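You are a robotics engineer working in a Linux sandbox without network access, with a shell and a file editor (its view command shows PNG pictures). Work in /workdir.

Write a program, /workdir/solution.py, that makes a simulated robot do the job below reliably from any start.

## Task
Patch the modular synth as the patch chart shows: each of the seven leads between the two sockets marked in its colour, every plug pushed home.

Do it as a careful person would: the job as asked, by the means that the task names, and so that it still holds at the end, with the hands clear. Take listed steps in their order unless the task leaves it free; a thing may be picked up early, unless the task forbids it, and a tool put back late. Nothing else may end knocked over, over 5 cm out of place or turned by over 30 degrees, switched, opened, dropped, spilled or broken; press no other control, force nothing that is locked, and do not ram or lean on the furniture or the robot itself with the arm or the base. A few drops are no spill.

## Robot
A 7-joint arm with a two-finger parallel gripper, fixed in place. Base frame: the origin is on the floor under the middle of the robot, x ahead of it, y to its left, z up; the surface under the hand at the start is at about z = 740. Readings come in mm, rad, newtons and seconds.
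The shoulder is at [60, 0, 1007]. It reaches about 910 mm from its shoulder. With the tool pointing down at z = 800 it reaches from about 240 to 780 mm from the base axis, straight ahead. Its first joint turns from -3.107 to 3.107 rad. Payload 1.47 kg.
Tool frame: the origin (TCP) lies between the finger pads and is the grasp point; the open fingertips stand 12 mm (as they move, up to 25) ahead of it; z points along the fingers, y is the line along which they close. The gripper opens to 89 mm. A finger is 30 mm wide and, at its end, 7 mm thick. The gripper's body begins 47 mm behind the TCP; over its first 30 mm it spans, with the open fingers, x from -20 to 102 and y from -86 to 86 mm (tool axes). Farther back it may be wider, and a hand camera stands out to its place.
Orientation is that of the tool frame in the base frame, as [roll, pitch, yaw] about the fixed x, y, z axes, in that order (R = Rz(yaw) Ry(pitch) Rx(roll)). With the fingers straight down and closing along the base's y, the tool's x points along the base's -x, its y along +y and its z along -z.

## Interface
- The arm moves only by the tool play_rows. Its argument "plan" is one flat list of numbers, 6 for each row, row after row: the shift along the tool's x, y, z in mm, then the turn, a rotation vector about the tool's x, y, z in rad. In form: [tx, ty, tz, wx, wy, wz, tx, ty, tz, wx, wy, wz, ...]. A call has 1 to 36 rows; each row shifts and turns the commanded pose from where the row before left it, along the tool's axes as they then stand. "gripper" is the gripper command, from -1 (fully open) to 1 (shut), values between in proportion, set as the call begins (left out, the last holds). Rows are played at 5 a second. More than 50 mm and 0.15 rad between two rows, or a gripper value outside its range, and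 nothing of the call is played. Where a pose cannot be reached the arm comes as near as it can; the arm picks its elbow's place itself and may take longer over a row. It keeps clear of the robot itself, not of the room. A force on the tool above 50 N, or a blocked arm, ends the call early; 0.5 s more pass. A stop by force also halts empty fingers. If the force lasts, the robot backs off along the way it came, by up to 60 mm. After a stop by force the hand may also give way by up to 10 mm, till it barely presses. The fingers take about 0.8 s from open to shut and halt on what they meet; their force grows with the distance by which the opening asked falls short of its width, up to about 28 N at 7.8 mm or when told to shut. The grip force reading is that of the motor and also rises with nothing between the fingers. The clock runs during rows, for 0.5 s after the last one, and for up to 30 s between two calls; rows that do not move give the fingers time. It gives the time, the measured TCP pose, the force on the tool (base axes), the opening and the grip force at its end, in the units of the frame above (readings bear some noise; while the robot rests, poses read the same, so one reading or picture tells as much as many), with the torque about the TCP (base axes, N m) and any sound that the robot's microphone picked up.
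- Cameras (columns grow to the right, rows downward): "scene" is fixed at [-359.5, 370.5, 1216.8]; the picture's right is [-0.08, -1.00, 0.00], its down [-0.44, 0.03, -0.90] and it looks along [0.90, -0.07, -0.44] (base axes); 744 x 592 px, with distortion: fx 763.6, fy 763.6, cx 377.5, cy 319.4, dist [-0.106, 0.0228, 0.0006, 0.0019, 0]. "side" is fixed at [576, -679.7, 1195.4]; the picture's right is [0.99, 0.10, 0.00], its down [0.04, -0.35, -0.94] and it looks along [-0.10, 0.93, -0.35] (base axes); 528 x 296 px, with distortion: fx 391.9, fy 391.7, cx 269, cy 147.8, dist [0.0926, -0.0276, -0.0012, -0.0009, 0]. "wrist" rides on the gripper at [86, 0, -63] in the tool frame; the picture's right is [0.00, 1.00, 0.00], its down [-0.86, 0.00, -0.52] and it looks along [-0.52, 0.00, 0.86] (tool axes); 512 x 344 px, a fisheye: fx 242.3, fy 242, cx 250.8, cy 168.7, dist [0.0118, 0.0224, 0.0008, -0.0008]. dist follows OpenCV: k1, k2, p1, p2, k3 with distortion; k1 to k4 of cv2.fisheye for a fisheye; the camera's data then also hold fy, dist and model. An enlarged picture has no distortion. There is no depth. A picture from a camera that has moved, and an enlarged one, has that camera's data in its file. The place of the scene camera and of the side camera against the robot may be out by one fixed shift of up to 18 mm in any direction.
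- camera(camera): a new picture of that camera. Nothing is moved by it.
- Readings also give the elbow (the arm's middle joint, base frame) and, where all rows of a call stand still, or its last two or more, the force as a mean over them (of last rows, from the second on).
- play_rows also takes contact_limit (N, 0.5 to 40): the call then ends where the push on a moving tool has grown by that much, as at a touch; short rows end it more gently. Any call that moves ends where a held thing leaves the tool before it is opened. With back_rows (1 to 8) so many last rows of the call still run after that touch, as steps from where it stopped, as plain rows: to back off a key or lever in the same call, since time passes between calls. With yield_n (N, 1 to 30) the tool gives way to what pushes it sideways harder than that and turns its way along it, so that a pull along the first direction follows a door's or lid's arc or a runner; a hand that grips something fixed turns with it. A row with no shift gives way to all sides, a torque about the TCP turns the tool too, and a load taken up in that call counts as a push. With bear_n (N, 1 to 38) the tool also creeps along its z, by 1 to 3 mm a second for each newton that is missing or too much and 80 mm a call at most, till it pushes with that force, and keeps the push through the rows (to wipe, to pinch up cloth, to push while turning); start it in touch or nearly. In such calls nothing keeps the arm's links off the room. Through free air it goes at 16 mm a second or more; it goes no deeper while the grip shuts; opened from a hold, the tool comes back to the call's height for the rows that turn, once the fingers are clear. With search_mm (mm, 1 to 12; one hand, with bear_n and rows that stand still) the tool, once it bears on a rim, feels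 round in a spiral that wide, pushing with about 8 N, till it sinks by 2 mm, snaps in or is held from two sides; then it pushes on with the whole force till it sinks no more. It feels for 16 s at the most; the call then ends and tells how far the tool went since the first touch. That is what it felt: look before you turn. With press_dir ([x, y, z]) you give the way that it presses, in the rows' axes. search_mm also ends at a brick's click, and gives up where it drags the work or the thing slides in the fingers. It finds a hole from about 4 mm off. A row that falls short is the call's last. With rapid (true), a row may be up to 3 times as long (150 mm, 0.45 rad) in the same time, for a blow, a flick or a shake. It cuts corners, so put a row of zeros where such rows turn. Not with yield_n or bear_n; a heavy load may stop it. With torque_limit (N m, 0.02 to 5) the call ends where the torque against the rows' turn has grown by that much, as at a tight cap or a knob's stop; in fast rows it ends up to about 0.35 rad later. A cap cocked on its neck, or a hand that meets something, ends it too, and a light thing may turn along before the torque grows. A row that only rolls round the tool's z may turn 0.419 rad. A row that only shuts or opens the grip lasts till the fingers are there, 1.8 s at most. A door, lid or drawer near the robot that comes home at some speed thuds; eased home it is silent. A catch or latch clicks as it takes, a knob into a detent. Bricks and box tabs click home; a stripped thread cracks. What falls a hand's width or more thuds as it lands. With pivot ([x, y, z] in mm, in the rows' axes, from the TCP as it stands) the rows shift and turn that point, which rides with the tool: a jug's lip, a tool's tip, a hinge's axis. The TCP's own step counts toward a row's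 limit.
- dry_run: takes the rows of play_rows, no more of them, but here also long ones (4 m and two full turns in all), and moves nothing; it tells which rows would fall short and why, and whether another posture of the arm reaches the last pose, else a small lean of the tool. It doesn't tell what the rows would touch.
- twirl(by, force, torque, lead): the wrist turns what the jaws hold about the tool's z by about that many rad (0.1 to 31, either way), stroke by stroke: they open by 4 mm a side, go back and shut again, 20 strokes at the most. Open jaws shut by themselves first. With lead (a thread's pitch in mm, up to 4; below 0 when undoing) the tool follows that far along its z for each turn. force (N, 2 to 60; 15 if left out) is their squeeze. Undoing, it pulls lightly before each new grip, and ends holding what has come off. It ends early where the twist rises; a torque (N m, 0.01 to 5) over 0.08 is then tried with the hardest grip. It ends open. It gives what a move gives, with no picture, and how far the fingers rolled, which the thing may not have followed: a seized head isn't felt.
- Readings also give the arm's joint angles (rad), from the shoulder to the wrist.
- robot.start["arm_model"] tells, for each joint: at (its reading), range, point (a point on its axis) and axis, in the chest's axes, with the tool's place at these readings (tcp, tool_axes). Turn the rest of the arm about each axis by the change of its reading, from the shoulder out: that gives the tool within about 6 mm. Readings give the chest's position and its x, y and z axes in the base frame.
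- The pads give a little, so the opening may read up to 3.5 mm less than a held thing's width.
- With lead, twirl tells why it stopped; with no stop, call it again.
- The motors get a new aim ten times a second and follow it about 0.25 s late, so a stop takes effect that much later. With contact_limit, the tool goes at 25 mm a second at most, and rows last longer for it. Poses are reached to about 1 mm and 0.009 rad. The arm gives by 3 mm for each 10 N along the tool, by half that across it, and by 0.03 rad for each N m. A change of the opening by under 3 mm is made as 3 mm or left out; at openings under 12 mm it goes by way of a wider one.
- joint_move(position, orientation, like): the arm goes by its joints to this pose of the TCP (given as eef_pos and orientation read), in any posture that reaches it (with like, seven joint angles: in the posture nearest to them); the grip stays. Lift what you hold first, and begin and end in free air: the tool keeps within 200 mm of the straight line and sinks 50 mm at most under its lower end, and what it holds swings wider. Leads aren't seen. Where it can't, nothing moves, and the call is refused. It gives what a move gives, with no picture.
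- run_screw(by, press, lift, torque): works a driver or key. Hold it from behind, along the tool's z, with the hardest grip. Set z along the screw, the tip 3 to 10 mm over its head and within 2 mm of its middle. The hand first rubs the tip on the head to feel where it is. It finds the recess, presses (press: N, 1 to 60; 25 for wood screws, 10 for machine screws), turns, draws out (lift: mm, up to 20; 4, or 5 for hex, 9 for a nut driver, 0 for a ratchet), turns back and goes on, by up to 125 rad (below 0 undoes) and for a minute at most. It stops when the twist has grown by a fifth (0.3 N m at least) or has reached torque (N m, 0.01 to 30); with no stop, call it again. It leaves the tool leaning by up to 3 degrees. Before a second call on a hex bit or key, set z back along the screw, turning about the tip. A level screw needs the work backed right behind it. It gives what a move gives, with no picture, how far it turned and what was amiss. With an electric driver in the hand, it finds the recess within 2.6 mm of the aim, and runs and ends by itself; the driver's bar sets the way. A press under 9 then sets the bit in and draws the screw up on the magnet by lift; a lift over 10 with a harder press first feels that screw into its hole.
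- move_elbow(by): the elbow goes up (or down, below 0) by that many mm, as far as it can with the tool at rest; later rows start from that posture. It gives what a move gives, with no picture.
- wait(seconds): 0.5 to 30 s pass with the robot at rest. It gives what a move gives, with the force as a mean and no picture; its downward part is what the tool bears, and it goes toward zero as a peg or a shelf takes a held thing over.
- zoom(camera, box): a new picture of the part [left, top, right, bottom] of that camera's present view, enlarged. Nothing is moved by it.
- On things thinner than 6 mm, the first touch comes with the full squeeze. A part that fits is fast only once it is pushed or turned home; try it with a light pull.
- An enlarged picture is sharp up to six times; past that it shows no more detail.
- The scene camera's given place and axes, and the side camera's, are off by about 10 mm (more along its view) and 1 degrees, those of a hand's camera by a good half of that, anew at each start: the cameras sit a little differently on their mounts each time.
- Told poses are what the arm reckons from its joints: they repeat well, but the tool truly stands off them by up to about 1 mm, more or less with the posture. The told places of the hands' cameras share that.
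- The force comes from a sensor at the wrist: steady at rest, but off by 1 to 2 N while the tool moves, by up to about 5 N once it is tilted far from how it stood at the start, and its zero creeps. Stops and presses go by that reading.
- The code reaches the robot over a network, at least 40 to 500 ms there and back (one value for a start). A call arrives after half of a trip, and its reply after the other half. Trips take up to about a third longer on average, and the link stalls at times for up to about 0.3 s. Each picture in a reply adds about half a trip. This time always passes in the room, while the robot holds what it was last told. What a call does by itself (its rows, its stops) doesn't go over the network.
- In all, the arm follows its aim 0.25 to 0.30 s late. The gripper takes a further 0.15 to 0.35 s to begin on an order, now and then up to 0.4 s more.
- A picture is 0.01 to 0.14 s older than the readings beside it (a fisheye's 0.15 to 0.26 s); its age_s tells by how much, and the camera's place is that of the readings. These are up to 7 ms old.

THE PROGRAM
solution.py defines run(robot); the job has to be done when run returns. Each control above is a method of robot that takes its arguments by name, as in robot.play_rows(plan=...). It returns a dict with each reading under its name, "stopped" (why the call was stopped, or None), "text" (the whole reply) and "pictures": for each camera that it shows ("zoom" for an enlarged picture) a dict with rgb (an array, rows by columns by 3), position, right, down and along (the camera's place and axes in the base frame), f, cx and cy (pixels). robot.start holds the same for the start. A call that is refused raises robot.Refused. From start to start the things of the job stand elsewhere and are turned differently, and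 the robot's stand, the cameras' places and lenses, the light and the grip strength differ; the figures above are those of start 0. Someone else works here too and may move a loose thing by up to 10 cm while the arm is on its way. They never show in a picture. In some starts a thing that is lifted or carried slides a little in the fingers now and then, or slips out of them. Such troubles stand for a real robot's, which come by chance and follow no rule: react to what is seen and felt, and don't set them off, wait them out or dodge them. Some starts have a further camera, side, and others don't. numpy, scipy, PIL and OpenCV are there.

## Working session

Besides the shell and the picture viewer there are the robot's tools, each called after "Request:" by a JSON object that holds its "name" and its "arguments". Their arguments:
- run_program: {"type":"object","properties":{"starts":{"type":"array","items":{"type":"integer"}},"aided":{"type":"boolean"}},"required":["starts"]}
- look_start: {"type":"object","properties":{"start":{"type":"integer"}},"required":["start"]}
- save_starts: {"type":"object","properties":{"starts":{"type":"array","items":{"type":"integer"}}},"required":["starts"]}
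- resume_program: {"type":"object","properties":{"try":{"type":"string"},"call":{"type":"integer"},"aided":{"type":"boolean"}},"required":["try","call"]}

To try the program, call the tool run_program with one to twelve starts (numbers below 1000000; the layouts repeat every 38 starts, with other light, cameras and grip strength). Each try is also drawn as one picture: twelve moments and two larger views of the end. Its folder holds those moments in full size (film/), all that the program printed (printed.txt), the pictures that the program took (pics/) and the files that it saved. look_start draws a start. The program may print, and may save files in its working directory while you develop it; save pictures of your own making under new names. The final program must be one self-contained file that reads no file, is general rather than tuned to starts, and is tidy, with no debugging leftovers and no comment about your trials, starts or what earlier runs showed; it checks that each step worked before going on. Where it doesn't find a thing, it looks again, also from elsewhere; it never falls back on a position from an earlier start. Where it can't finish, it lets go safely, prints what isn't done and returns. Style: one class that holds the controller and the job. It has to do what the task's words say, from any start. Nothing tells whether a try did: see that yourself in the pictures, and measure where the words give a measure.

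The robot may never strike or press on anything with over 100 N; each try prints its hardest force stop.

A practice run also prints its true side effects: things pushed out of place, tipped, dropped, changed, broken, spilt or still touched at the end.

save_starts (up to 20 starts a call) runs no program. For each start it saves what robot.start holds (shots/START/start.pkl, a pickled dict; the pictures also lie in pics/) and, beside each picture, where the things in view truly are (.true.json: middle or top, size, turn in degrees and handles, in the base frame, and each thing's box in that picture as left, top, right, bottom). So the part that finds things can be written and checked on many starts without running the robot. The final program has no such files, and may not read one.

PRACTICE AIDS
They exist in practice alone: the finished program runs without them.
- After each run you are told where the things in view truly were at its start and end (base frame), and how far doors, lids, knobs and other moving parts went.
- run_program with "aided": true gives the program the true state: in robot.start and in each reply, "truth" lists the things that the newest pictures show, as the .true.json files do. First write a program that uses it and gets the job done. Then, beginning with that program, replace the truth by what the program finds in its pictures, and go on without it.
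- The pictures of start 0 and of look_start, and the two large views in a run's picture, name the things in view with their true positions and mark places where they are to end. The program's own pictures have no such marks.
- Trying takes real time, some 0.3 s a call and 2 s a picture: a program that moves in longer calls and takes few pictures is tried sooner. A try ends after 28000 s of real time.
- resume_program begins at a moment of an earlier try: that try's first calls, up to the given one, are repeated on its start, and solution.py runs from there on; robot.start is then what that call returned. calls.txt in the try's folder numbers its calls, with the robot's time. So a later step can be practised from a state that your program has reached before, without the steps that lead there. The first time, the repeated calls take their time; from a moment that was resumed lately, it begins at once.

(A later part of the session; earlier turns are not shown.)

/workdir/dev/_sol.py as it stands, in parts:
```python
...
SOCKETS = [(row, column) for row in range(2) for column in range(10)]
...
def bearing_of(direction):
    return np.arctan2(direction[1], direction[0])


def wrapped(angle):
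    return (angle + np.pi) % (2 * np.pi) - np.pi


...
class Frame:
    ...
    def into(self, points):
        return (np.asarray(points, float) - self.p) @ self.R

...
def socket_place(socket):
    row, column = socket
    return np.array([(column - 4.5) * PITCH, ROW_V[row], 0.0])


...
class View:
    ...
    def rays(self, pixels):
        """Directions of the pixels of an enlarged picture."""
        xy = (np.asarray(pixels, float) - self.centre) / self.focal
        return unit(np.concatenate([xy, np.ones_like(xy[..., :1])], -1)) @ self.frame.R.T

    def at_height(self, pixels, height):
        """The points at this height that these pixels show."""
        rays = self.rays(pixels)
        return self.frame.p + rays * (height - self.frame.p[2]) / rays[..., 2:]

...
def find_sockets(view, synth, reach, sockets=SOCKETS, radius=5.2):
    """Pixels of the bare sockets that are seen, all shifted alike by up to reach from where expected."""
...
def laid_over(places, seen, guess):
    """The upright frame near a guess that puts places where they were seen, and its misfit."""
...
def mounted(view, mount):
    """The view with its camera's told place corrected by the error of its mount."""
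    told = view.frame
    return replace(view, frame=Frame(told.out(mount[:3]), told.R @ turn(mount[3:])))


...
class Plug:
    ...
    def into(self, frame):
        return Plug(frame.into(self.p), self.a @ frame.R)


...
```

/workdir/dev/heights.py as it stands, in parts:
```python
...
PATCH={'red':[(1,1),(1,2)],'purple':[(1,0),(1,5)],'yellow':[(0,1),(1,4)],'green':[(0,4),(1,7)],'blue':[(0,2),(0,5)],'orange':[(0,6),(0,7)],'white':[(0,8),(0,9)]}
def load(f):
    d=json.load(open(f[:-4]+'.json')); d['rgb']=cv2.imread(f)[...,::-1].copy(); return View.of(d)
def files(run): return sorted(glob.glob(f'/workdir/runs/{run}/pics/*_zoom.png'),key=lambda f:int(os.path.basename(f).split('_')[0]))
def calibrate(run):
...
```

```bash
cd /workdir && cat dev/verify.py; cat dev/off.py; ls -d */067* 2>/dev/null; ls dev | tail -30
```

```text
"""verify.py OUT.png RUN... : heights of all plugs from the last slanted close-ups, and crops of orange and white"""
import sys; sys.path.insert(0,'/workdir/dev')
from heights import *
def measure(run):
    synth,mount,grey=calibrate(run); fs=files(run)[-50:-1]
    res={}; crops={}; groups=[]; last=None
    for f in fs:
        v=mounted(load(f),mount)
        if last is None or np.linalg.norm(v.frame.p-last)>3: groups.append([])
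        last=v.frame.p; groups[-1].append((f,v))
    bare=set(SOCKETS)-{s for p in PATCH.values() for s in p}; first=synth
    for f in [files(run)[-1]]+[g[0][0] for g in groups][::-1]:
        v=mounted(load(f),mount); found=find_sockets(v,synth,10,bare)
        if len(found)>=4:
            moved,mis=laid_over(np.array([socket_place(s) for s in found]),v.at_height(list(found.values()),synth.p[2]),synth)
            ends=np.array([[-157,0,0],[157,0,0]]); off=np.linalg.norm(moved.out(ends)-synth.out(ends),axis=1)
            if mis<0.7 and v.rays(np.array(v.rgb.shape[1::-1])/2)[2]<-0.85:
                print(run,'ends moved',off.round(1),'misfit',round(mis,2),len(found))
                if off.max()>1.5: synth=moved
                break
    for g in groups:
        if len(g)<12: continue
        hs={}
        for f,v in g[1:]:
            v.likes=likenesses(v,grey); mid=np.array(v.rgb.shape[1::-1])/2
            c,s=min(((c,s) for c in PATCH for s in PATCH[c]),key=lambda t:np.linalg.norm(v.project(synth.out(socket_place(t[1]))+18*UP)-mid))
            place=synth.out(socket_place(s)); toward=axes(UP,v.frame.p-place)
            p,share=fit_plug([v],c,Plug(place+3*UP,-UP),lambda p:np.r_[((p.p-place)@toward)[:2]/[0.1,1.0],(p.a+UP)/0.004])
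            if share>0.7: hs[c,s]=p.p[2]-place[2]
            px=v.project(place+np.outer([-6,14,34],UP)); r=int(0.75*np.linalg.norm(px[2]-px[0]))+12
            d=px[2]-px[0]; ang=np.degrees(np.arctan2(d[0],-d[1]))
            M=cv2.getRotationMatrix2D(tuple(px[1]),ang,100/r); M[:,2]+=np.array([80,100])-px[1]
            im=cv2.warpAffine(v.rgb[...,::-1].copy(),M,(160,200),flags=cv2.INTER_CUBIC)
            im=np.clip(im*(150/max(60,grey.mean())),0,255).astype(np.uint8)
            crops.setdefault((c,s),[]).append((share,im))
        m=np.median(list(hs.values())) if hs else 0
        for k,h in hs.items(): res.setdefault(k,[]).append(h-m)
    line=run+'  '+'  '.join(f'{c[:3]}{"fb"[s[0]]}{s[1]}:'+('/'.join(f'{h:+.1f}' for h in res.get((c,s),[])) or '?') for c in PATCH for s in PATCH[c])
    return line,crops
if __name__=='__main__':
    with Pool(2) as P: out=P.map(measure,sys.argv[2:])
    rows=[]
    for run,(line,crops) in zip(sys.argv[2:],out):
        print(line); row=[]
        for c,s in [('blue',(0,5))]+[(c,s) for c in('orange','white') for s in PATCH[c]]:
            ims=[im for _,im in sorted(crops.get((c,s),[]),key=lambda t:-t[0])][:2]
            ims+=[np.zeros((200,160,3),np.uint8)]*(2-len(ims))
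            for im in ims:
                im=im.copy(); cv2.putText(im,f'{run[9:]} {c[:3]} f{s[1]}',(2,12),0,0.42,(0,255,255),1); row.append(im)
        rows.append(np.hstack(row))
    cv2.imwrite(sys.argv[1],np.vstack(rows))
"""offline Patcher on a run's saved pictures"""
import sys, glob, json, os, pickle, importlib.util, numpy as np, cv2
np.set_printoptions(precision=2, suppress=True, linewidth=200)
src=''.join(open(f).read() for f in sorted(glob.glob('/workdir/src/*.py')))
open('/workdir/dev/_sol.py','w').write(src)
spec=importlib.util.spec_from_file_location('S','/workdir/dev/_sol.py'); S=importlib.util.module_from_spec(spec); sys.modules['S']=S; spec.loader.exec_module(S)
from S import *
PATCH={'red':[(1,1),(1,2)],'purple':[(1,0),(1,5)],'yellow':[(0,1),(1,4)],'green':[(0,4),(1,7)],'blue':[(0,2),(0,5)],'orange':[(0,6),(0,7)],'white':[(0,8),(0,9)]}
def load(f):
    d=json.load(open(f[:-4]+'.json')); d['rgb']=cv2.imread(f)[...,::-1].copy(); return View.of(d)
def num(f): return int(os.path.basename(f).split('_')[0])
def files(run): return sorted(glob.glob(f'/workdir/runs/{run}/pics/*_zoom.png'),key=num)
class R0:
    Refused=RuntimeError
def make(run,start=None):
    r=R0(); r.start=pickle.load(open(f'/workdir/shots/{start if start is not None else run.split("start")[1]}/start.pkl','rb'))
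    j=Patcher(r); fs=files(run); v=load(fs[0]); j.fs={num(f):f for f in fs}
    for guess in synth_candidates([v],2):
        j.room=Room(guess,chart_frame(guess,0,215,0),j.chain.points[0])
        if j.sight_synth(v,60): break
    j.grey=light_grey(v,j.room.synth)
    j.room.chart=find_chart(mounted(load(fs[1]),j.mount),j.room.synth)[0]
    for f in fs[2:7]: j.sight_synth(mounted(load(f),j.mount),30 if len(j.sightings)<3 else 8)
    j.patch=PATCH
    def view(n):
        v=mounted(load(j.fs[n]),j.mount); v.likes=likenesses(v,j.grey); return v
    j.v=view
    j.room.edge=find_edge(view(num(fs[7])),j.room.synth)
    return j
def feed(j,ns):
    it=iter(ns)
    def look(*a,**k):
        v=j.v(next(it)); v.likes['white'][j.room.pale_parts(v)]=0; j.litter.note(v,j.grey,j.room.synth); return v
    j.look_at=look
def P(p): return f'Plug({p.p},{p.a} bottom {p.bottom:.1f})'
def G(x): return f'Grip({np.degrees(x.angle):.0f},{x.side},{x.along:.0f},{np.degrees(x.roll):.0f})'
runs/067_start153
runs/067_start155
runs/067_start157
runs/067_start159
runs/067_start161
runs/067_start163
runs/067_start165
runs/067_start167
runs/067_start169
runs/067_start175
runs/067_start186
runs/067_start208
t6.py
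t60.py
t61.py
t62.py
t63.py
t64.py
t65.py
t66.py
t67.py
t68.py
t69.py
t7.py
t8.py
t9.py
t_176.py
t_cal.py
t_ch.py
t_ch0.py
t_coarse.py
t_col.py
t_gr.py
t_held.py
t_held2.py
t_kin.py
t_pl.py
t_pl2.py
t_pl3.py
t_pl4.py
tt.py
verify.py
```

```bash
cd /workdir && cat src/66_plug.py src/68_main.py
```

```text
    # ------------------------------------------------------------ plugging in

    def stand_ups(self, held, place, camera, back):
        """Tracks that stand a level plug up, beginning so far before a socket's place; each with its cost."""
        level = carrying(held, place - back * heading(camera) + UP * 85, camera)
        raised, *onward = [presenting(held, place - min(back, ahead) * heading(camera) + UP * height, camera)
                           for ahead, height in ((60, 48), (0, 22), (0, 4 - DETENT))]
        (first, last), costs = self.chain.postures([level, raised])
        traced, follows = self.chain.trace(first[None], [glide(level, raised, 24)])
        for track, works in ((self.chain.sweep(first, last, 0, 0), np.isfinite(costs[1])), (traced[0], follows[0])):
            rest, arrives = self.chain.trace(track[-1:], [onward])
            aside = np.cross(self.chain.forward(track)[0] - level.p, unit(raised.p - level.p))
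            if np.isfinite(costs[0]) and works and arrives[0] and np.linalg.norm(aside, axis=1).max() < 20:
                tight = np.maximum(0, 3 - self.spare(np.vstack([track[::2], rest[0]]), NARROW).min())
                yield 0.3 * self.chain.strain(track)[0].max() + self.chain.strain(rest[0])[0].max() + tight, track

    def entry(self, held, socket, favoured):
        """The best way for a held plug into a socket, turned about so far to the side: cost, heading and track."""
        place, ahead = self.room.synth.out(socket_place(socket)), bearing_of(self.room.synth.R[:, 1])
        options = []
        for side in SIDES:
            room = self.room.clearance([presenting(held, place - UP * (DETENT - 4), ahead + side)], NARROW)[0]
            cost = (abs(side - favoured) + 3 * max(0, -side * favoured) + max(0, 6 - room) / 10
                    + sum(2 * np.exp(-(wrapped(ahead + side - camera) / 0.35) ** 2) for camera in self.barred)
                    + self.doubt * self.random.random())
            if room > -2:
                options += [(cost + extra, ahead + side, back) for back, extra in ((120, 0), (70, 0.4), (20, 1.2))]
        best = 12, None, None
        for cost, camera, back in sorted(options):
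            if cost < best[0] - 0.4:
                for strain, track in self.stand_ups(held, place, camera, back):
                    if cost + strain < best[0]:
                        best = cost + strain, camera, track
        return best

    def plan_lead(self, colour):
        """Note, for either way that a lead may bend from its first plug, that plug's best socket and the cost.

        The plug goes, if it can, where the cord then bends toward the lead's other socket.
        """
        standing, options = self.room.plugs, {1: [], -1: []}
        for first, second in permutations(self.patch[colour]):
            self.room.plugs = standing + (first,)
            then = self.entry(AS_TAKEN, second, 0.0)[0]
            self.room.plugs = standing
            for way in options:
                away = way * (second[1] - first[1]) < 0
                options[way].append((self.entry(AS_TAKEN, first, -way * ASKEW)[0] + then + away, first))
        self.firsts = {way: min(choices) for way, choices in options.items()}

    def stand_up(self, track):
        """Go to the beginning of a track and along it; returns whether there was a way."""
        level, raised = self.chain.poses(track[[0, -1]])
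        with suppress(NoWay):
            self.travel(level, tethered=True, like=track[0])
            stops = self.stops_along(track, self.opening, None, (-5, -np.inf)) or [len(track) - 1]
            return self.go_along(track, stops, raised)
        return False

    def landing(self, socket, way):
        """Where to let a lead's second plug down: before the first one's socket, aside, and not too near the robot."""
        spots = self.room.synth.out([[socket_place(socket)[0] + way * u, v, -PANEL_HEIGHT] for u, v in LANDINGS])
        spot = spots[np.minimum(np.hypot(spots[:, 0], spots[:, 1]), 270).argmax()]
        return spot + self.room.edge.R[:, 1] * max(0, 35 - self.room.edge.into(spot)[1])

    def bring(self, colour):
        """Take the held plug to above its socket; returns the socket and the hand's heading there."""
        synth, anchor = self.room.synth, self.anchor(colour)
        way = self.litter.bend(colour, self.held.out_of(self.tool))
        if anchor is None:
            socket, favoured = self.firsts[way][1], -way * ASKEW
        else:
            (socket,), favoured = set(self.patch[colour]) - set(self.room.plugs), 0.0
        place = synth.out(socket_place(socket))
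        self.lift()
        self.check_held((2.0, 1.0, 0.12))
        _, camera, track = self.entry(self.held, socket, favoured)
        if track is None:
            raise NoWay("there is no room for the hand at the socket")
        if anchor is None:
            landing = self.landing(socket, way)
            self.lay_out(landing, place, self.chain.poses(track[:1])[0].R)
            self.hints[colour] = [(3 * landing + place) / 4]
        else:
            self.shift(UP * max(0, TABLE + 130 - self.tool.p[2]) + 30 * unit(anchor - self.tool.p))
        for _ in range(3):
            self.barred.append(camera)
            if self.stand_up(track):
                self.nudge(presenting(self.held, place + UP * 22, camera), 3.0)
                self.barred = []
                return socket, camera
            _, camera, track = self.entry(self.held, socket, favoured)
            if track is None:
                break
        raise NoWay("there is no way to the socket")

    def find_socket(self, socket):
        """Where a socket is, as seen between the fingers or else by the bare sockets around it."""
        synth, bare = self.room.synth, set(SOCKETS) - set(self.room.plugs)
        place = synth.out(socket_place(socket))
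        around = [other for other in bare if abs(other[1] - socket[1]) <= 3]
        for radius, reach, sockets in ((30, 4, [socket]), (120, 7, around)):
            view = self.picture(place, radius)
            found = find_sockets(view, synth, reach, sockets, 3.5)
            if found:
                seen = view.at_height(list(found.values()), place[2])
                return place + np.median(seen - synth.out([socket_place(other) for other in found]), 0)
        raise Failed("no socket is seen")

    def depth_in(self, place):
        return place[2] - self.tool.out(self.held.tip)[2]

    def hover(self, tip, camera, tolerance):
        """Stand the held plug upright with its tip at a place close by."""
        pose = presenting(self.held, tip, camera)
        if not 0.9 < np.arccos(self.held.a[2]) < 1.5 or self.room.clearance([pose], self.opening)[0] < -3:
            raise Failed("the plug has turned in the fingers")
        self.nudge(pose, tolerance)

    def set_in(self, colour, socket, camera):
        """Set the held plug into a socket down to the detent, pecking where the hole is likeliest."""
        self.check_held((1.5, 0.7, 0.08))
        self.hover(self.room.synth.out(socket_place(socket)) + UP * 11, camera, 2.0)
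        place = self.find_socket(socket)
        self.check_held((1.0, 0.7, 0.08))
        along, across = np.meshgrid(np.arange(-5, 5.1, 0.25), np.arange(-3, 3.1, 0.25))
        holes = place + along[..., None] * heading(camera) + across[..., None] * heading(camera + np.pi / 2)
        belief = (1 + (along / 1.3) ** 2 + (across / 1.0) ** 2) ** -2
        for _ in range(10):
            best = np.unravel_index(cv2.GaussianBlur(belief, (0, 0), 2.5).argmax(), belief.shape)
            self.hover(holes[best] + UP * 2.5, camera, 0.4)
            self.feel(-UP, 8)
            for _ in range(2):
                self.feel(-UP, DETENT + 3 - self.depth_in(place), 8)
                self.check_held((0.7, 0.7, 0.05))
                if not RIM_DEPTH + 1 < self.depth_in(place) < DETENT - 2:
                    break
            if self.depth_in(place) > RIM_DEPTH + 1.7:
                return place
            sight = unit(self.held.tip - self.eye.p)
            slide = np.clip(self.depth_in(place) - RIM_DEPTH, -4, 4) / (self.tool.R @ sight)[2]
            self.held = Plug(self.held.p + slide * sight, self.held.a)
            missed = np.linalg.norm((holes - self.tool.out(self.held.tip))[..., :2], axis=-1)
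            belief *= 1 - 0.9 * np.exp(-missed ** 4)
            self.shift(UP * 5)
        raise Failed(f"the {colour} plug did not find its socket")

    def press(self, force, yielding, rocking=None):
        """Bear down on a plug, rocking it to and fro along a heading if one is given."""
        rows = np.zeros((6, 6))
        if rocking is not None:
            rows = np.outer([1, 1, -1, -1, -1, -1, 1, 1], np.r_[1.3 * heading(rocking) @ self.tool.R, 0, 0, 0])
        self.play(rows, bear_n=force, yield_n=yielding, press_dir=(-UP @ self.tool.R).tolist())

    def ease_off(self, rest):
        """Rise until the hand bears on the plug no more than it did at rest."""
        for _ in range(4):
            load = self.force[2] - rest[2]
            if load < 4:
                break
            self.shift(UP * (1 + 0.2 * load), still=2)

    def take_by_neck(self, place, camera, wide):
        """Close the fingers just behind the barrel of a plug that stands in a socket, at about its detent."""
        for height in PIN_LENGTH - DETENT + np.array([0, 0, 4]):
            self.play([np.zeros(6)] * 3, opening=wide)
            self.nudge(pushing(place + UP * height, camera), 0.8)
            self.play([np.zeros(6)] * 2, opening=0)
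            if self.opening < 9:
                break
            self.feel(-UP, 6, 8)

    def push_home(self, socket, place, camera):
        """Take a standing plug behind its barrel and push until it is down; returns whether it is."""
        self.held, self.heard = None, ""
        others = replace(self.room, plugs=set(self.room.plugs) - {socket})
        wide = next((gap for gap in (GAP + 4, GAP) if others.clearance([self.tool], gap)[0] > 3), NARROW)
        self.take_by_neck(place, camera, wide)
        rest, down = self.force, False
        yielding = 2.5 + np.linalg.norm(rest[:2])
        for force, rocking in ((14, None), (22, None), (30, None), (38, None), (38, camera)):
            if self.opening < 2.5:
                self.forget(socket)
                self.shift(UP * 25)
                raise Failed("the plug did not stay in its socket")
            self.press(force, yielding, rocking)
            down = self.tool.out(LEDGE)[2] < place[2] + BARREL_LENGTH - 0.5 and 5 < self.opening < 8.5
            if down or "snap" in self.heard:
                self.press(max(force, 22), yielding)
                break
        self.ease_off(rest)
        self.play([np.zeros(6)] * 3, opening=wide)
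        return down or "snap" in self.heard

    def is_home(self, place, camera):
        """Whether the fingers find a plug's neck at a height where its barrel would be if it stood proud."""
        self.nudge(pushing(place - 1.5 * UP, camera), 0.8)
        wide = self.opening
        self.play([np.zeros(6)] * 2, opening=0)
        neck = 5 < self.opening < 8.7
        self.play([np.zeros(6)] * 3, opening=wide)
        return neck

    def forget(self, socket):
        """Note that a socket is bare again."""
        self.room.plugs = tuple(other for other in self.room.plugs if other != socket)
        self.seated.discard(socket)

    def withdraw(self):
        """Draw the open fingers back from the synth and tip them down, so that no cord stays on the hand."""
        back = -unit(self.tool.R[:, 2] * [1, 1, 0])
        self.shift(UP * 12 + 40 * back)
        for length, lean in ((65, 0.7), (45, 0.5)):
            with suppress(NoWay):
                return self.travel(Frame(self.tool.p + length * back + UP * 30, leaning(bearing_of(-back), lean)),
                                   tethered=True)

    def return_to(self, socket, sides=SIDES):
        """Put the open fingers around a plug that stands in a socket; returns its place and the hand's heading."""
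        place = self.room.synth.out(socket_place(socket))
        cameras = bearing_of(self.room.synth.R[:, 1]) + sides
        poses = [pushing(place + UP * (PIN_LENGTH - DETENT), camera) for camera in cameras]
        costs = self.awkwardness(poses, NARROW) + np.abs(sides) + self.doubt * self.random.random(len(sides))
        for k in np.argsort(costs)[:min(4, np.isfinite(costs).sum())]:
            with suppress(NoWay):
                self.travel(poses[k].shifted(UP * 12 - 45 * heading(cameras[k])), NARROW)
                self.follow(glide(self.tool, poses[k]), contact_limit=6)
                return place, cameras[k]
        raise NoWay("there is no way to the socket")

    def swing_range(self, socket):
        """The widest run of turns to the side, in small steps, that the hand has room for around a seated plug."""
        synth, sides = self.room.synth, np.arange(-0.7, 0.71, 0.1)
        poses = [pushing(synth.out(socket_place(socket)), bearing_of(synth.R[:, 1]) + side) for side in sides]
        runs, count = ndimage.label(self.awkwardness(poses, NARROW) < 3)
        return max((sides[runs == run + 1] for run in range(count)), key=len, default=[])[:11]

    def turn_plug(self, colour, angle):
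        """Turn one of a lead's seated plugs in its socket, stroke by stroke."""
        sides, socket = max(((self.swing_range(socket), socket) for socket in set(self.patch[colour]) & self.seated),
                            key=lambda pair: len(pair[0]))
        if len(sides) < 3:
            raise NoWay(f"there is no room to turn the {colour} plug")
        place, camera = self.return_to(socket, sides)
        first, last = bearing_of(self.room.synth.R[:, 1]) + sides[[0, -1] if angle > 0 else [-1, 0]]
        for _ in range(round(angle / (last - first))):
            for goal, opening in ((first, 0), (last, NARROW)):
                if self.follow([pushing(place, each) for each in np.linspace(camera, goal, 12)], 2, yield_n=6):
                    raise Failed(f"the {colour} plug could not be turned")
                self.play([np.zeros(6)] * 3, opening=opening)
                camera = goal
        self.withdraw()

    def cord_across(self, colour):
        """Another lead whose cord is seen, from three sides, to lie across a bare socket of this one; or None."""
        others = [other for other in self.patch
                  if other not in (colour, "white") and self.turns[other] and set(self.patch[other]) & self.seated]
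        views, suspects = [], list(product(others, set(self.patch[colour]) - set(self.room.plugs)))
        while suspects and len(views) < 3:
            views.append(self.check_synth(views))
            suspects = [(other, socket) for other, socket in suspects
                        if lies_across(views, other, self.room.synth.out(socket_place(socket)))]
        return suspects[0][0] if suspects else None

    def clear_sockets(self, colour):
        """Get other cords off a lead's sockets, where they would be pinched: a cord swings as its plug is turned."""
        with suppress(NoWay):
            while other := self.cord_across(colour):
                self.turn_plug(other, self.turns[other].pop(0))

    def plug_in(self, colour):
        """Put the next plug of a lead into its socket, unless one stands there already, and push it home."""
        standing = set(self.patch[colour]) & set(self.room.plugs) - self.seated
        if standing:
            socket = standing.pop()
            place, camera = self.return_to(socket)
        else:
            self.clear_sockets(colour)
            if self.is_free(colour):
                self.plan_lead(colour)
            self.take(colour)
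            socket, camera = self.bring(colour)
            place = self.set_in(colour, socket, camera)
            self.room.plugs += (socket,)
        if any(self.push_home(socket, place, camera) or self.is_home(place, camera) for _ in range(2)):
            self.seated.add(socket)
        self.withdraw()
        if socket not in self.seated:
            raise Failed(f"the {colour} plug did not go home")

    # ------------------------------------------------------------ the whole job

    def prepare(self):
        """Learn where the synth, the table's edge and the leads are, and what the chart asks for."""
        self.find_synth()
        patch = self.read_patch()
        self.calibrate()
        front = self.look_at(self.room.synth.out([0, -170, -PANEL_HEIGHT]), 400, 290)
        self.room.edge = find_edge(front, self.room.synth)
        self.patch = patch
        self.survey()

    def let_go(self, colour):
        """After a step has failed: put down what is held, and lift the open hand clear."""
        if self.held and self.opening > 5:
            with suppress(Failed):
                self.shift(UP * 20)
                self.lay_down(colour)
        self.held = None
        self.hints[colour].insert(0, self.tool.out(CORNER) * [1, 1, 0] + UP * TABLE)
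        self.release()

    def patch_lead(self, colour, failures):
        """Plug in what is loose of a lead, until so many steps have failed."""
        self.doubt, self.missed, self.laid, self.barred, self.draws = 0.0, [], [], [], 0
        while failures and colour in self.undone():
            try:
                self.plug_in(colour)
                self.doubt, self.missed, self.laid = 0.0, [], []
            except (Failed, ValueError, self.robot.Refused) as trouble:
                print(f"{colour} lead: {trouble}")
                self.doubt += 0.5
                failures -= 1
                self.let_go(colour)
                with suppress(Failed):
                    self.check_synth()

    def come_out(self):
        """The sockets that should hold a plug, but are plainly bare from two sides."""
        views, out = [], set(self.room.plugs)
        while out and len(views) < 2:
            views.append(self.check_synth(views))
            out &= plainly_bare(views[-1], self.room.synth, self.patch)
        return out

    def heights_of_plugs(self):
        """How much higher than most each seated plug stands, for those that are seen well from here."""
        heights = {}
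        for colour, sockets in self.patch.items():
            for socket in self.seated.intersection(sockets):
                place = self.room.synth.out(socket_place(socket))
                height = standing_height(self.picture(place + UP * 18, 40), colour, place)
                if height is not None:
                    heights[socket] = height
        return {socket: height - np.median(list(heights.values())) for socket, height in heights.items()}

    def standing_proud(self):
        """The sockets whose plugs should be home, but stand too high from whichever side they are seen."""
        views, seen, home = [], set(), set()
        while self.seated - home and len(views) < 3:
            views.append(self.look_at(self.room.synth.p, 330, 220, views, slant=0.65))
            heights = self.heights_of_plugs()
            seen |= set(heights)
            home |= {socket for socket in heights if heights[socket] < 2.2}
        return seen - home

    def inspect(self):
        """Look the patch over, and note which plugs need seeing to again."""
        for socket in self.come_out():
            self.forget(socket)
        self.seated -= self.standing_proud()

    def undone(self):
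        return [colour for colour in COLOURS if colour not in self.patch or not set(self.patch[colour]) <= self.seated]

    def park(self):
        """Take the empty hand up and away from the leads."""
        with suppress(Failed):
            self.look_at(self.room.synth.out([0, -120, 0]), 420, 250)

    def work(self):
        """Patch the leads and look them over, in rounds, until nothing is left to do."""
        for failures in (6, 5, 3):
            try:
                if not self.patch:
                    self.prepare()
                for colour in lead_order(self.patch):
                    self.patch_lead(colour, failures)
                self.inspect()
            except (Failed, ValueError, self.robot.Refused) as trouble:
                print(trouble)
            if not self.undone():
                break
        if self.room:
            self.park()
        print("Not done: " + ", ".join(self.undone()) if self.undone() else "All seven leads are patched.")


def run(robot):
    Patcher(robot).work()
```

```bash
cd /workdir && cat dev/heights.py; ls runs/067_start161; cat runs/067_start161/printed.txt; ls runs/067_start161/pics | sort -n | tail -45 | tr '\n' ' '; grep -n "def find_sockets" -A32 src/20_synth.py; grep -n "def sight_synth" -A30 src/60_job.py
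```

```text
import sys, glob, json, os, importlib.util
import numpy as np, cv2
from multiprocessing import Pool
spec=importlib.util.spec_from_file_location('F','/workdir/dev/final_047.py'); F=importlib.util.module_from_spec(spec); sys.modules['F']=F; spec.loader.exec_module(F)
from F import *
PATCH={'red':[(1,1),(1,2)],'purple':[(1,0),(1,5)],'yellow':[(0,1),(1,4)],'green':[(0,4),(1,7)],'blue':[(0,2),(0,5)],'orange':[(0,6),(0,7)],'white':[(0,8),(0,9)]}
def load(f):
    d=json.load(open(f[:-4]+'.json')); d['rgb']=cv2.imread(f)[...,::-1].copy(); return View.of(d)
def files(run): return sorted(glob.glob(f'/workdir/runs/{run}/pics/*_zoom.png'),key=lambda f:int(os.path.basename(f).split('_')[0]))
def calibrate(run):
    fs=files(run); v=load(fs[0])
    j=Patcher.__new__(Patcher); j.mount=np.zeros(6); j.sightings=[]
    for guess in synth_candidates([v],2):
        j.room=Room(guess,None,None)
        if j.sight_synth(v,60): break
    grey=light_grey(v,j.room.synth)
    for f in fs[2:7]: j.sight_synth(mounted(load(f),j.mount),30 if len(j.sightings)<3 else 8)
    return j.room.synth,j.mount,grey
def heights(f,synth,mount,grey,colours):
    v=mounted(load(f),mount); v.likes=likenesses(v,grey)
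    bare=set(SOCKETS)-{s for p in PATCH.values() for s in p}
    found=find_sockets(v,synth,5,bare)
    if len(found)>=2:
        places=np.array([socket_place(s) for s in found])
        synth,mis=laid_over(places,v.at_height(list(found.values()),synth.p[2]),synth)
    out={}
    for c in colours:
        for s in PATCH[c]:
            place=synth.out(socket_place(s))
            if not v.holds(v.project(place+np.outer([0,40],UP)),6).all(): continue
            prior=lambda p:np.r_[(p.p-place)[:2]/0.15,(p.a+UP)/0.004]
            fits=[fit_plug([v],c,Plug(place+h*UP,-UP),prior) for h in (0,3,6)]
            p,share=max(fits,key=lambda t:t[1])
            out[c,s]=(p.p[2]-place[2],share,np.degrees(np.arccos(unit(v.frame.p-place)[2])))
    return out
def show(o): return '  '.join(f'{c[:3]}{"fb"[s[0]]}{s[1]}:{h:+.1f}({q:.2f},{a:.0f})' for (c,s),(h,q,a) in o.items())
def last(run):
    cal=calibrate(run); fs=files(run)
    return run+'\n   '+show(heights(fs[-1],*cal,list(PATCH)))
if __name__=='__main__':
    cal=calibrate('047_start35'); print(cal[0].p,cal[1])
    for n in (989,994,998,1001,1004,1007,1010,1013,1016,1183):
        print(n,show(heights(f'/workdir/runs/047_start35/pics/{n}_zoom.png',*cal,['blue','green','orange'])))
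    for f in files('048_start35'): print('replay',f[-14:],show(heights(f,*cal,['blue'])))
    with Pool(4) as P: print('\n'.join(P.map(last,[f'047_start{s}' for s in range(28,38)])))
calls.txt
film
film.png
pics
printed.txt
solution.py
All seven leads are patched.
937_zoom.png 938_zoom.json 938_zoom.png 939_zoom.json 939_zoom.png 940_zoom.json 940_zoom.png 941_zoom.json 941_zoom.png 943_zoom.json 943_zoom.png 944_zoom.json 944_zoom.png 947_zoom.json 947_zoom.png 948_zoom.json 948_zoom.png 949_zoom.json 949_zoom.png 950_zoom.json 950_zoom.png 951_zoom.json 951_zoom.png 952_zoom.json 952_zoom.png 953_zoom.json 953_zoom.png 954_zoom.json 954_zoom.png 955_zoom.json 955_zoom.png 956_zoom.json 956_zoom.png 957_zoom.json 957_zoom.png 958_zoom.json 958_zoom.png 959_zoom.json 959_zoom.png 960_zoom.json 960_zoom.png 961_zoom.json 961_zoom.png 964_zoom.json 964_zoom.png 82:def find_sockets(view, synth, reach, sockets=SOCKETS, radius=5.2):
83-    """Pixels of the bare sockets that are seen, all shifted alike by up to reach from where expected."""
84-    cell, slack = 0.5, 1.0 + 0.12 * reach
85-    span = np.arange(-reach - 6, reach + 6.01, cell)
86-    r = np.hypot(*np.meshgrid(*[np.arange(-8, 9) * cell] * 2))
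87-    hole, nut = r < 1.6, (r > 2.4) & (r < 3.6)
88-    kernel = (nut / nut.sum() - hole / hole.sum()).astype(np.float32)
89-    grey = np.sqrt(view.rgb.astype(np.float32).mean(-1))
90-    responses = {}
91-    for socket in sockets:
92-        patch, valid = view.sample(plane_grid(Frame(synth.out(socket_place(socket)), synth.R), span, span), grey)
93-        responses[socket] = np.clip(cv2.filter2D(patch, -1, kernel), 0, None) * valid
94-    u, v = np.meshgrid(span, span)
95-    votes = sum(cv2.GaussianBlur(np.minimum(response, 2), (0, 0), 0.6 * slack / cell)
96-                for response in responses.values())
97-    best = (votes * (np.hypot(u, v) <= reach)).argmax()
98-    nearby = np.hypot(u - u.flat[best], v - v.flat[best]) <= slack
99-    found = {}
100-    for socket, response in responses.items():
101-        k = (response * nearby).argmax()
102-        if response.flat[k] * nearby.flat[k] > 0.7:
103-            guess = Frame(synth.out(socket_place(socket) + [u.flat[k], v.flat[k], 0]), synth.R)
104-            middle = socket_middle(view, grey, guess, radius)
105-            if middle is not None:
106-                found[socket] = view.project(middle)
107-    return found
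108-
109-
110-def plainly_bare(view, synth, patch):
111-    """The sockets of a patch that are seen right in their places, with nothing of their lead's colour over them."""
112-    found, bare = find_sockets(view, synth, 3), set()
113-    for colour, sockets in patch.items():
114-        for socket in set(sockets) & set(found):
269:    def sight_synth(self, view, reach):
270-        """Add the sockets in a view to the sightings, and fit synth and camera to all of these."""
271-        guess, fit = synth_near(view, self.room.synth, reach)
272-        found = max((find_sockets(view, guess.shifted(share * (guess.p - view.frame.p)), 10)
273-                     for share in (0, -0.025, 0.025, -0.05, 0.05)), key=len)
274-        if len(found) < 6 or (not self.sightings and (len(found) < 12 or fit < 0.48)):
275-            return False
276-        sightings = self.sightings + [(unmounted(view, self.mount), found)]
277-        synth, mount, misfit = fit_synth(sightings, self.room.synth if self.sightings else guess)
278-        if misfit > 0.12:
279-            return False
280-        self.sightings, self.room.synth, self.mount = sightings, synth, mount
281-        return True
282-
283-    def find_synth(self):
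284-        """Find the synth in the pictures at hand, then by looking around, and fit it coarsely."""
285-        pictures = self.robot.start["pictures"]
286-        views = [View.of(pictures[name]) for name in ("scene", "wrist")]
287-        for bearing in (None, 0.0, 0.8, -0.8):
288-            if bearing is not None:
289-                self.travel(Frame(450 * heading(bearing) + UP * (TABLE + 380), leaning(bearing + 1.5, 0)))
290-                views = [View.of(self.robot.camera(camera=name)["pictures"][name]) for name in ("scene", "wrist")]
291-            for guess in synth_candidates(views, 2):
292-                self.room = Room(guess, chart_frame(guess, 0, 215, 0), self.chain.points[0])
293-                try:
294-                    view = self.view_from(self.front_pose(guess.p, 340, 60, -5, 0.3), guess.p, 240)
295-                except Failed:
296-                    continue
297-                self.sightings = []
298-                if self.sight_synth(view, 60):
299-                    self.grey = light_grey(view, self.room.synth)
```

```bash
cd /workdir && cat > dev/t70.py <<'EOF'
import sys; sys.path.insert(0,'/workdir/dev')
from heights import *
np.set_printoptions(precision=2,suppress=True,linewidth=200)
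run='067_start161'
synth,mount,grey=calibrate(run); print('offline',synth.p,np.degrees(bearing_of(synth.R[:,0])),mount)
fs=files(run); bare=set(SOCKETS)-{s for p in PATCH.values() for s in p}
for f in fs[2:8]+fs[-24:]:
    v=mounted(load(f),mount); found=find_sockets(v,synth,10,SOCKETS if f in fs[:8] else bare)
    down=v.rays(np.array(v.rgb.shape[1::-1])/2)[2]
    if len(found)>=3:
        moved,mis=laid_over(np.array([socket_place(s) for s in found]),v.at_height(list(found.values()),synth.p[2]),synth)
        print(os.path.basename(f),len(found),'down %.2f'%down,'shift',synth.into(moved.p),'turn %.2f'%np.degrees(wrapped(bearing_of(moved.R[:,0])-bearing_of(synth.R[:,0]))),'misfit %.2f'%mis)
    else: print(os.path.basename(f),len(found),'down %.2f'%down)
EOF
python3 dev/t70.py; python3 dev/verify.py /tmp/m138.png 067_start161
```

```text
offline [496.84 -86.93 793.1 ] -94.89766851822824 [ 2.3   1.35  0.43 -0.01 -0.    0.  ]
011_zoom.png 16 down -1.00 shift [0.03 0.09 0.  ] turn -0.00 misfit 0.06
015_zoom.png 16 down -1.00 shift [0.04 0.14 0.  ] turn 0.01 misfit 0.05
019_zoom.png 16 down -0.63 shift [-0.09 -0.19  0.  ] turn -0.03 misfit 0.09
023_zoom.png 15 down -0.56 shift [0.06 0.27 0.  ] turn 0.06 misfit 0.10
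027_zoom.png 17 down -0.63 shift [-0.09 -0.09  0.  ] turn 0.03 misfit 0.07
030_zoom.png 20 down -0.99 shift [0.34 0.24 0.  ] turn -0.00 misfit 0.04
936_zoom.png 0 down -0.87
937_zoom.png 0 down -0.82
938_zoom.png 0 down -0.91
939_zoom.png 1 down -0.94
940_zoom.png 0 down -0.54
941_zoom.png 0 down -0.78
943_zoom.png 0 down -0.58
944_zoom.png 0 down -0.62
947_zoom.png 3 down -0.82 shift [-2.5  -3.76  0.  ] turn -1.60 misfit 0.07
948_zoom.png 0 down -0.70
949_zoom.png 1 down -0.79
950_zoom.png 1 down -0.71
951_zoom.png 0 down -0.72
952_zoom.png 1 down -0.74
953_zoom.png 1 down -0.73
954_zoom.png 0 down -0.69
955_zoom.png 0 down -0.71
956_zoom.png 0 down -0.66
957_zoom.png 0 down -0.63
958_zoom.png 0 down -0.72
959_zoom.png 1 down -0.78
960_zoom.png 0 down -0.75
961_zoom.png 1 down -0.77
964_zoom.png 3 down -0.97 shift [-2.2  -4.19  0.  ] turn -1.57 misfit 0.03
067_start161  redb1:+0.8/-0.5  redb2:+0.5  purb0:-2.1  purb5:?  yelf1:?  yelb4:+3.0  gref4:?  greb7:?  bluf2:-0.8  bluf5:?  oraf6:?  oraf7:?  whif8:?  whif9:?
```

```bash
cd /workdir && sed 's/if len(found)>=4:/if len(found)>=3:/' dev/verify.py > dev/verify3.py && python3 dev/verify3.py /tmp/m139.png 067_start161 && python3 - <<'EOF'
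import cv2
im=cv2.imread('/tmp/m139.png'); cv2.imwrite('/tmp/m139.png',cv2.resize(im,None,fx=1.2,fy=1.2,interpolation=cv2.INTER_CUBIC))
EOF
```

```text
067_start161  redb1:+0.7/+0.0  redb2:-0.2  purb0:-0.7  purb5:-0.2  yelf1:+1.2/-0.2  yelb4:+0.3  gref4:-0.1  greb7:-0.1/+0.2  bluf2:-0.1/-0.4  bluf5:?  oraf6:-0.2/+0.0  oraf7:+0.0  whif8:+0.1/+0.2  whif9:+0.6/+0.0
```

View /tmp/m139.png

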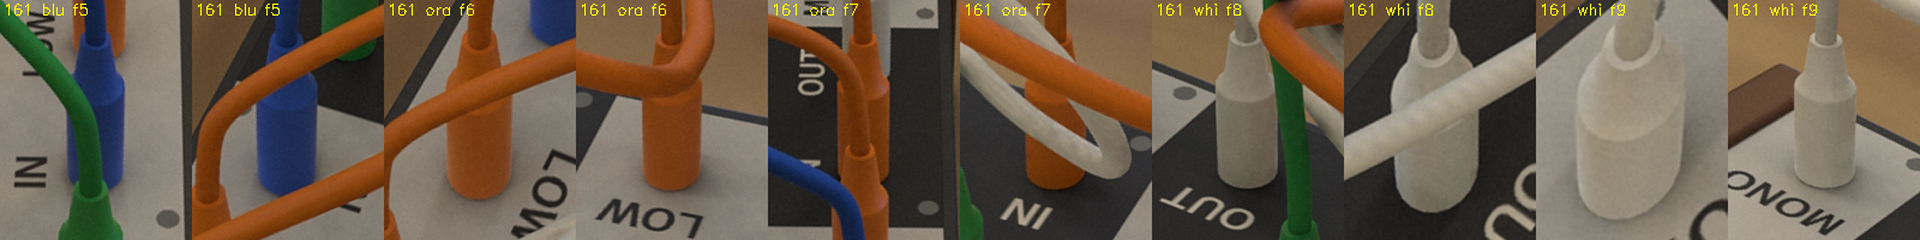

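```bash
cd /workdir && cmp solution.py dev/final_067.py && cmp solution.py runs/067_start161/solution.py && echo "identical to the tested program"; python3 -m py_compile solution.py && echo compiles; grep -nE "open\(|imread|imwrite|pickle|truth|TODO|start ?[0-9]|time\.sleep" solution.py; grep -nE "^(import|from) |print\(" solution.py; for d in runs/067_start*; do echo "== $d: $(tr '\n' '|' < $d/printed.txt)"; done
```

```text
identical to the tested program
compiles
7:from contextlib import suppress
8:from dataclasses import dataclass, replace
9:from itertools import permutations, product
11:import cv2
12:import numpy as np
13:from scipy import ndimage, optimize
14:from scipy.spatial.transform import Rotation
2237:                print(f"{colour} lead: {trouble}")
2297:                print(trouble)
2302:        print("Not done: " + ", ".join(self.undone()) if self.undone() else "All seven leads are patched.")
== runs/067_start153: green lead: the fingers did not close on the green plug's barrel|white lead: the plug slipped out of the fingers|white lead: the white lead cannot be reached|white lead: the white lead cannot be reached|white lead: the white lead cannot be reached|white lead: the white lead cannot be reached|white lead: the white lead cannot be reached|white lead: the white lead cannot be reached|white lead: the white lead cannot be reached|white lead: the white lead cannot be reached|white lead: the white lead cannot be reached|white lead: the white lead cannot be reached|white lead: the white lead cannot be reached|white lead: the white lead cannot be reached|white lead: the white lead cannot be reached|Not done: white|
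== runs/067_start155: All seven leads are patched.|
== runs/067_start157: blue lead: the blue plug could not be taken|blue lead: the plug has turned in the fingers|orange lead: the fingers did not close on the orange plug's barrel|All seven leads are patched.|
== runs/067_start159: All seven leads are patched.|
== runs/067_start161: All seven leads are patched.|
== runs/067_start163: All seven leads are patched.|
== runs/067_start165: red lead: the red plug did not find its socket|All seven leads are patched.|
== runs/067_start167: All seven leads are patched.|
== runs/067_start169: All seven leads are patched.|
== runs/067_start175: All seven leads are patched.|
== runs/067_start186: red lead: the fingers did not close on the red plug's barrel|All seven leads are patched.|
== runs/067_start208: purple lead: the purple plug did not find its socket|All seven leads are patched.|
```

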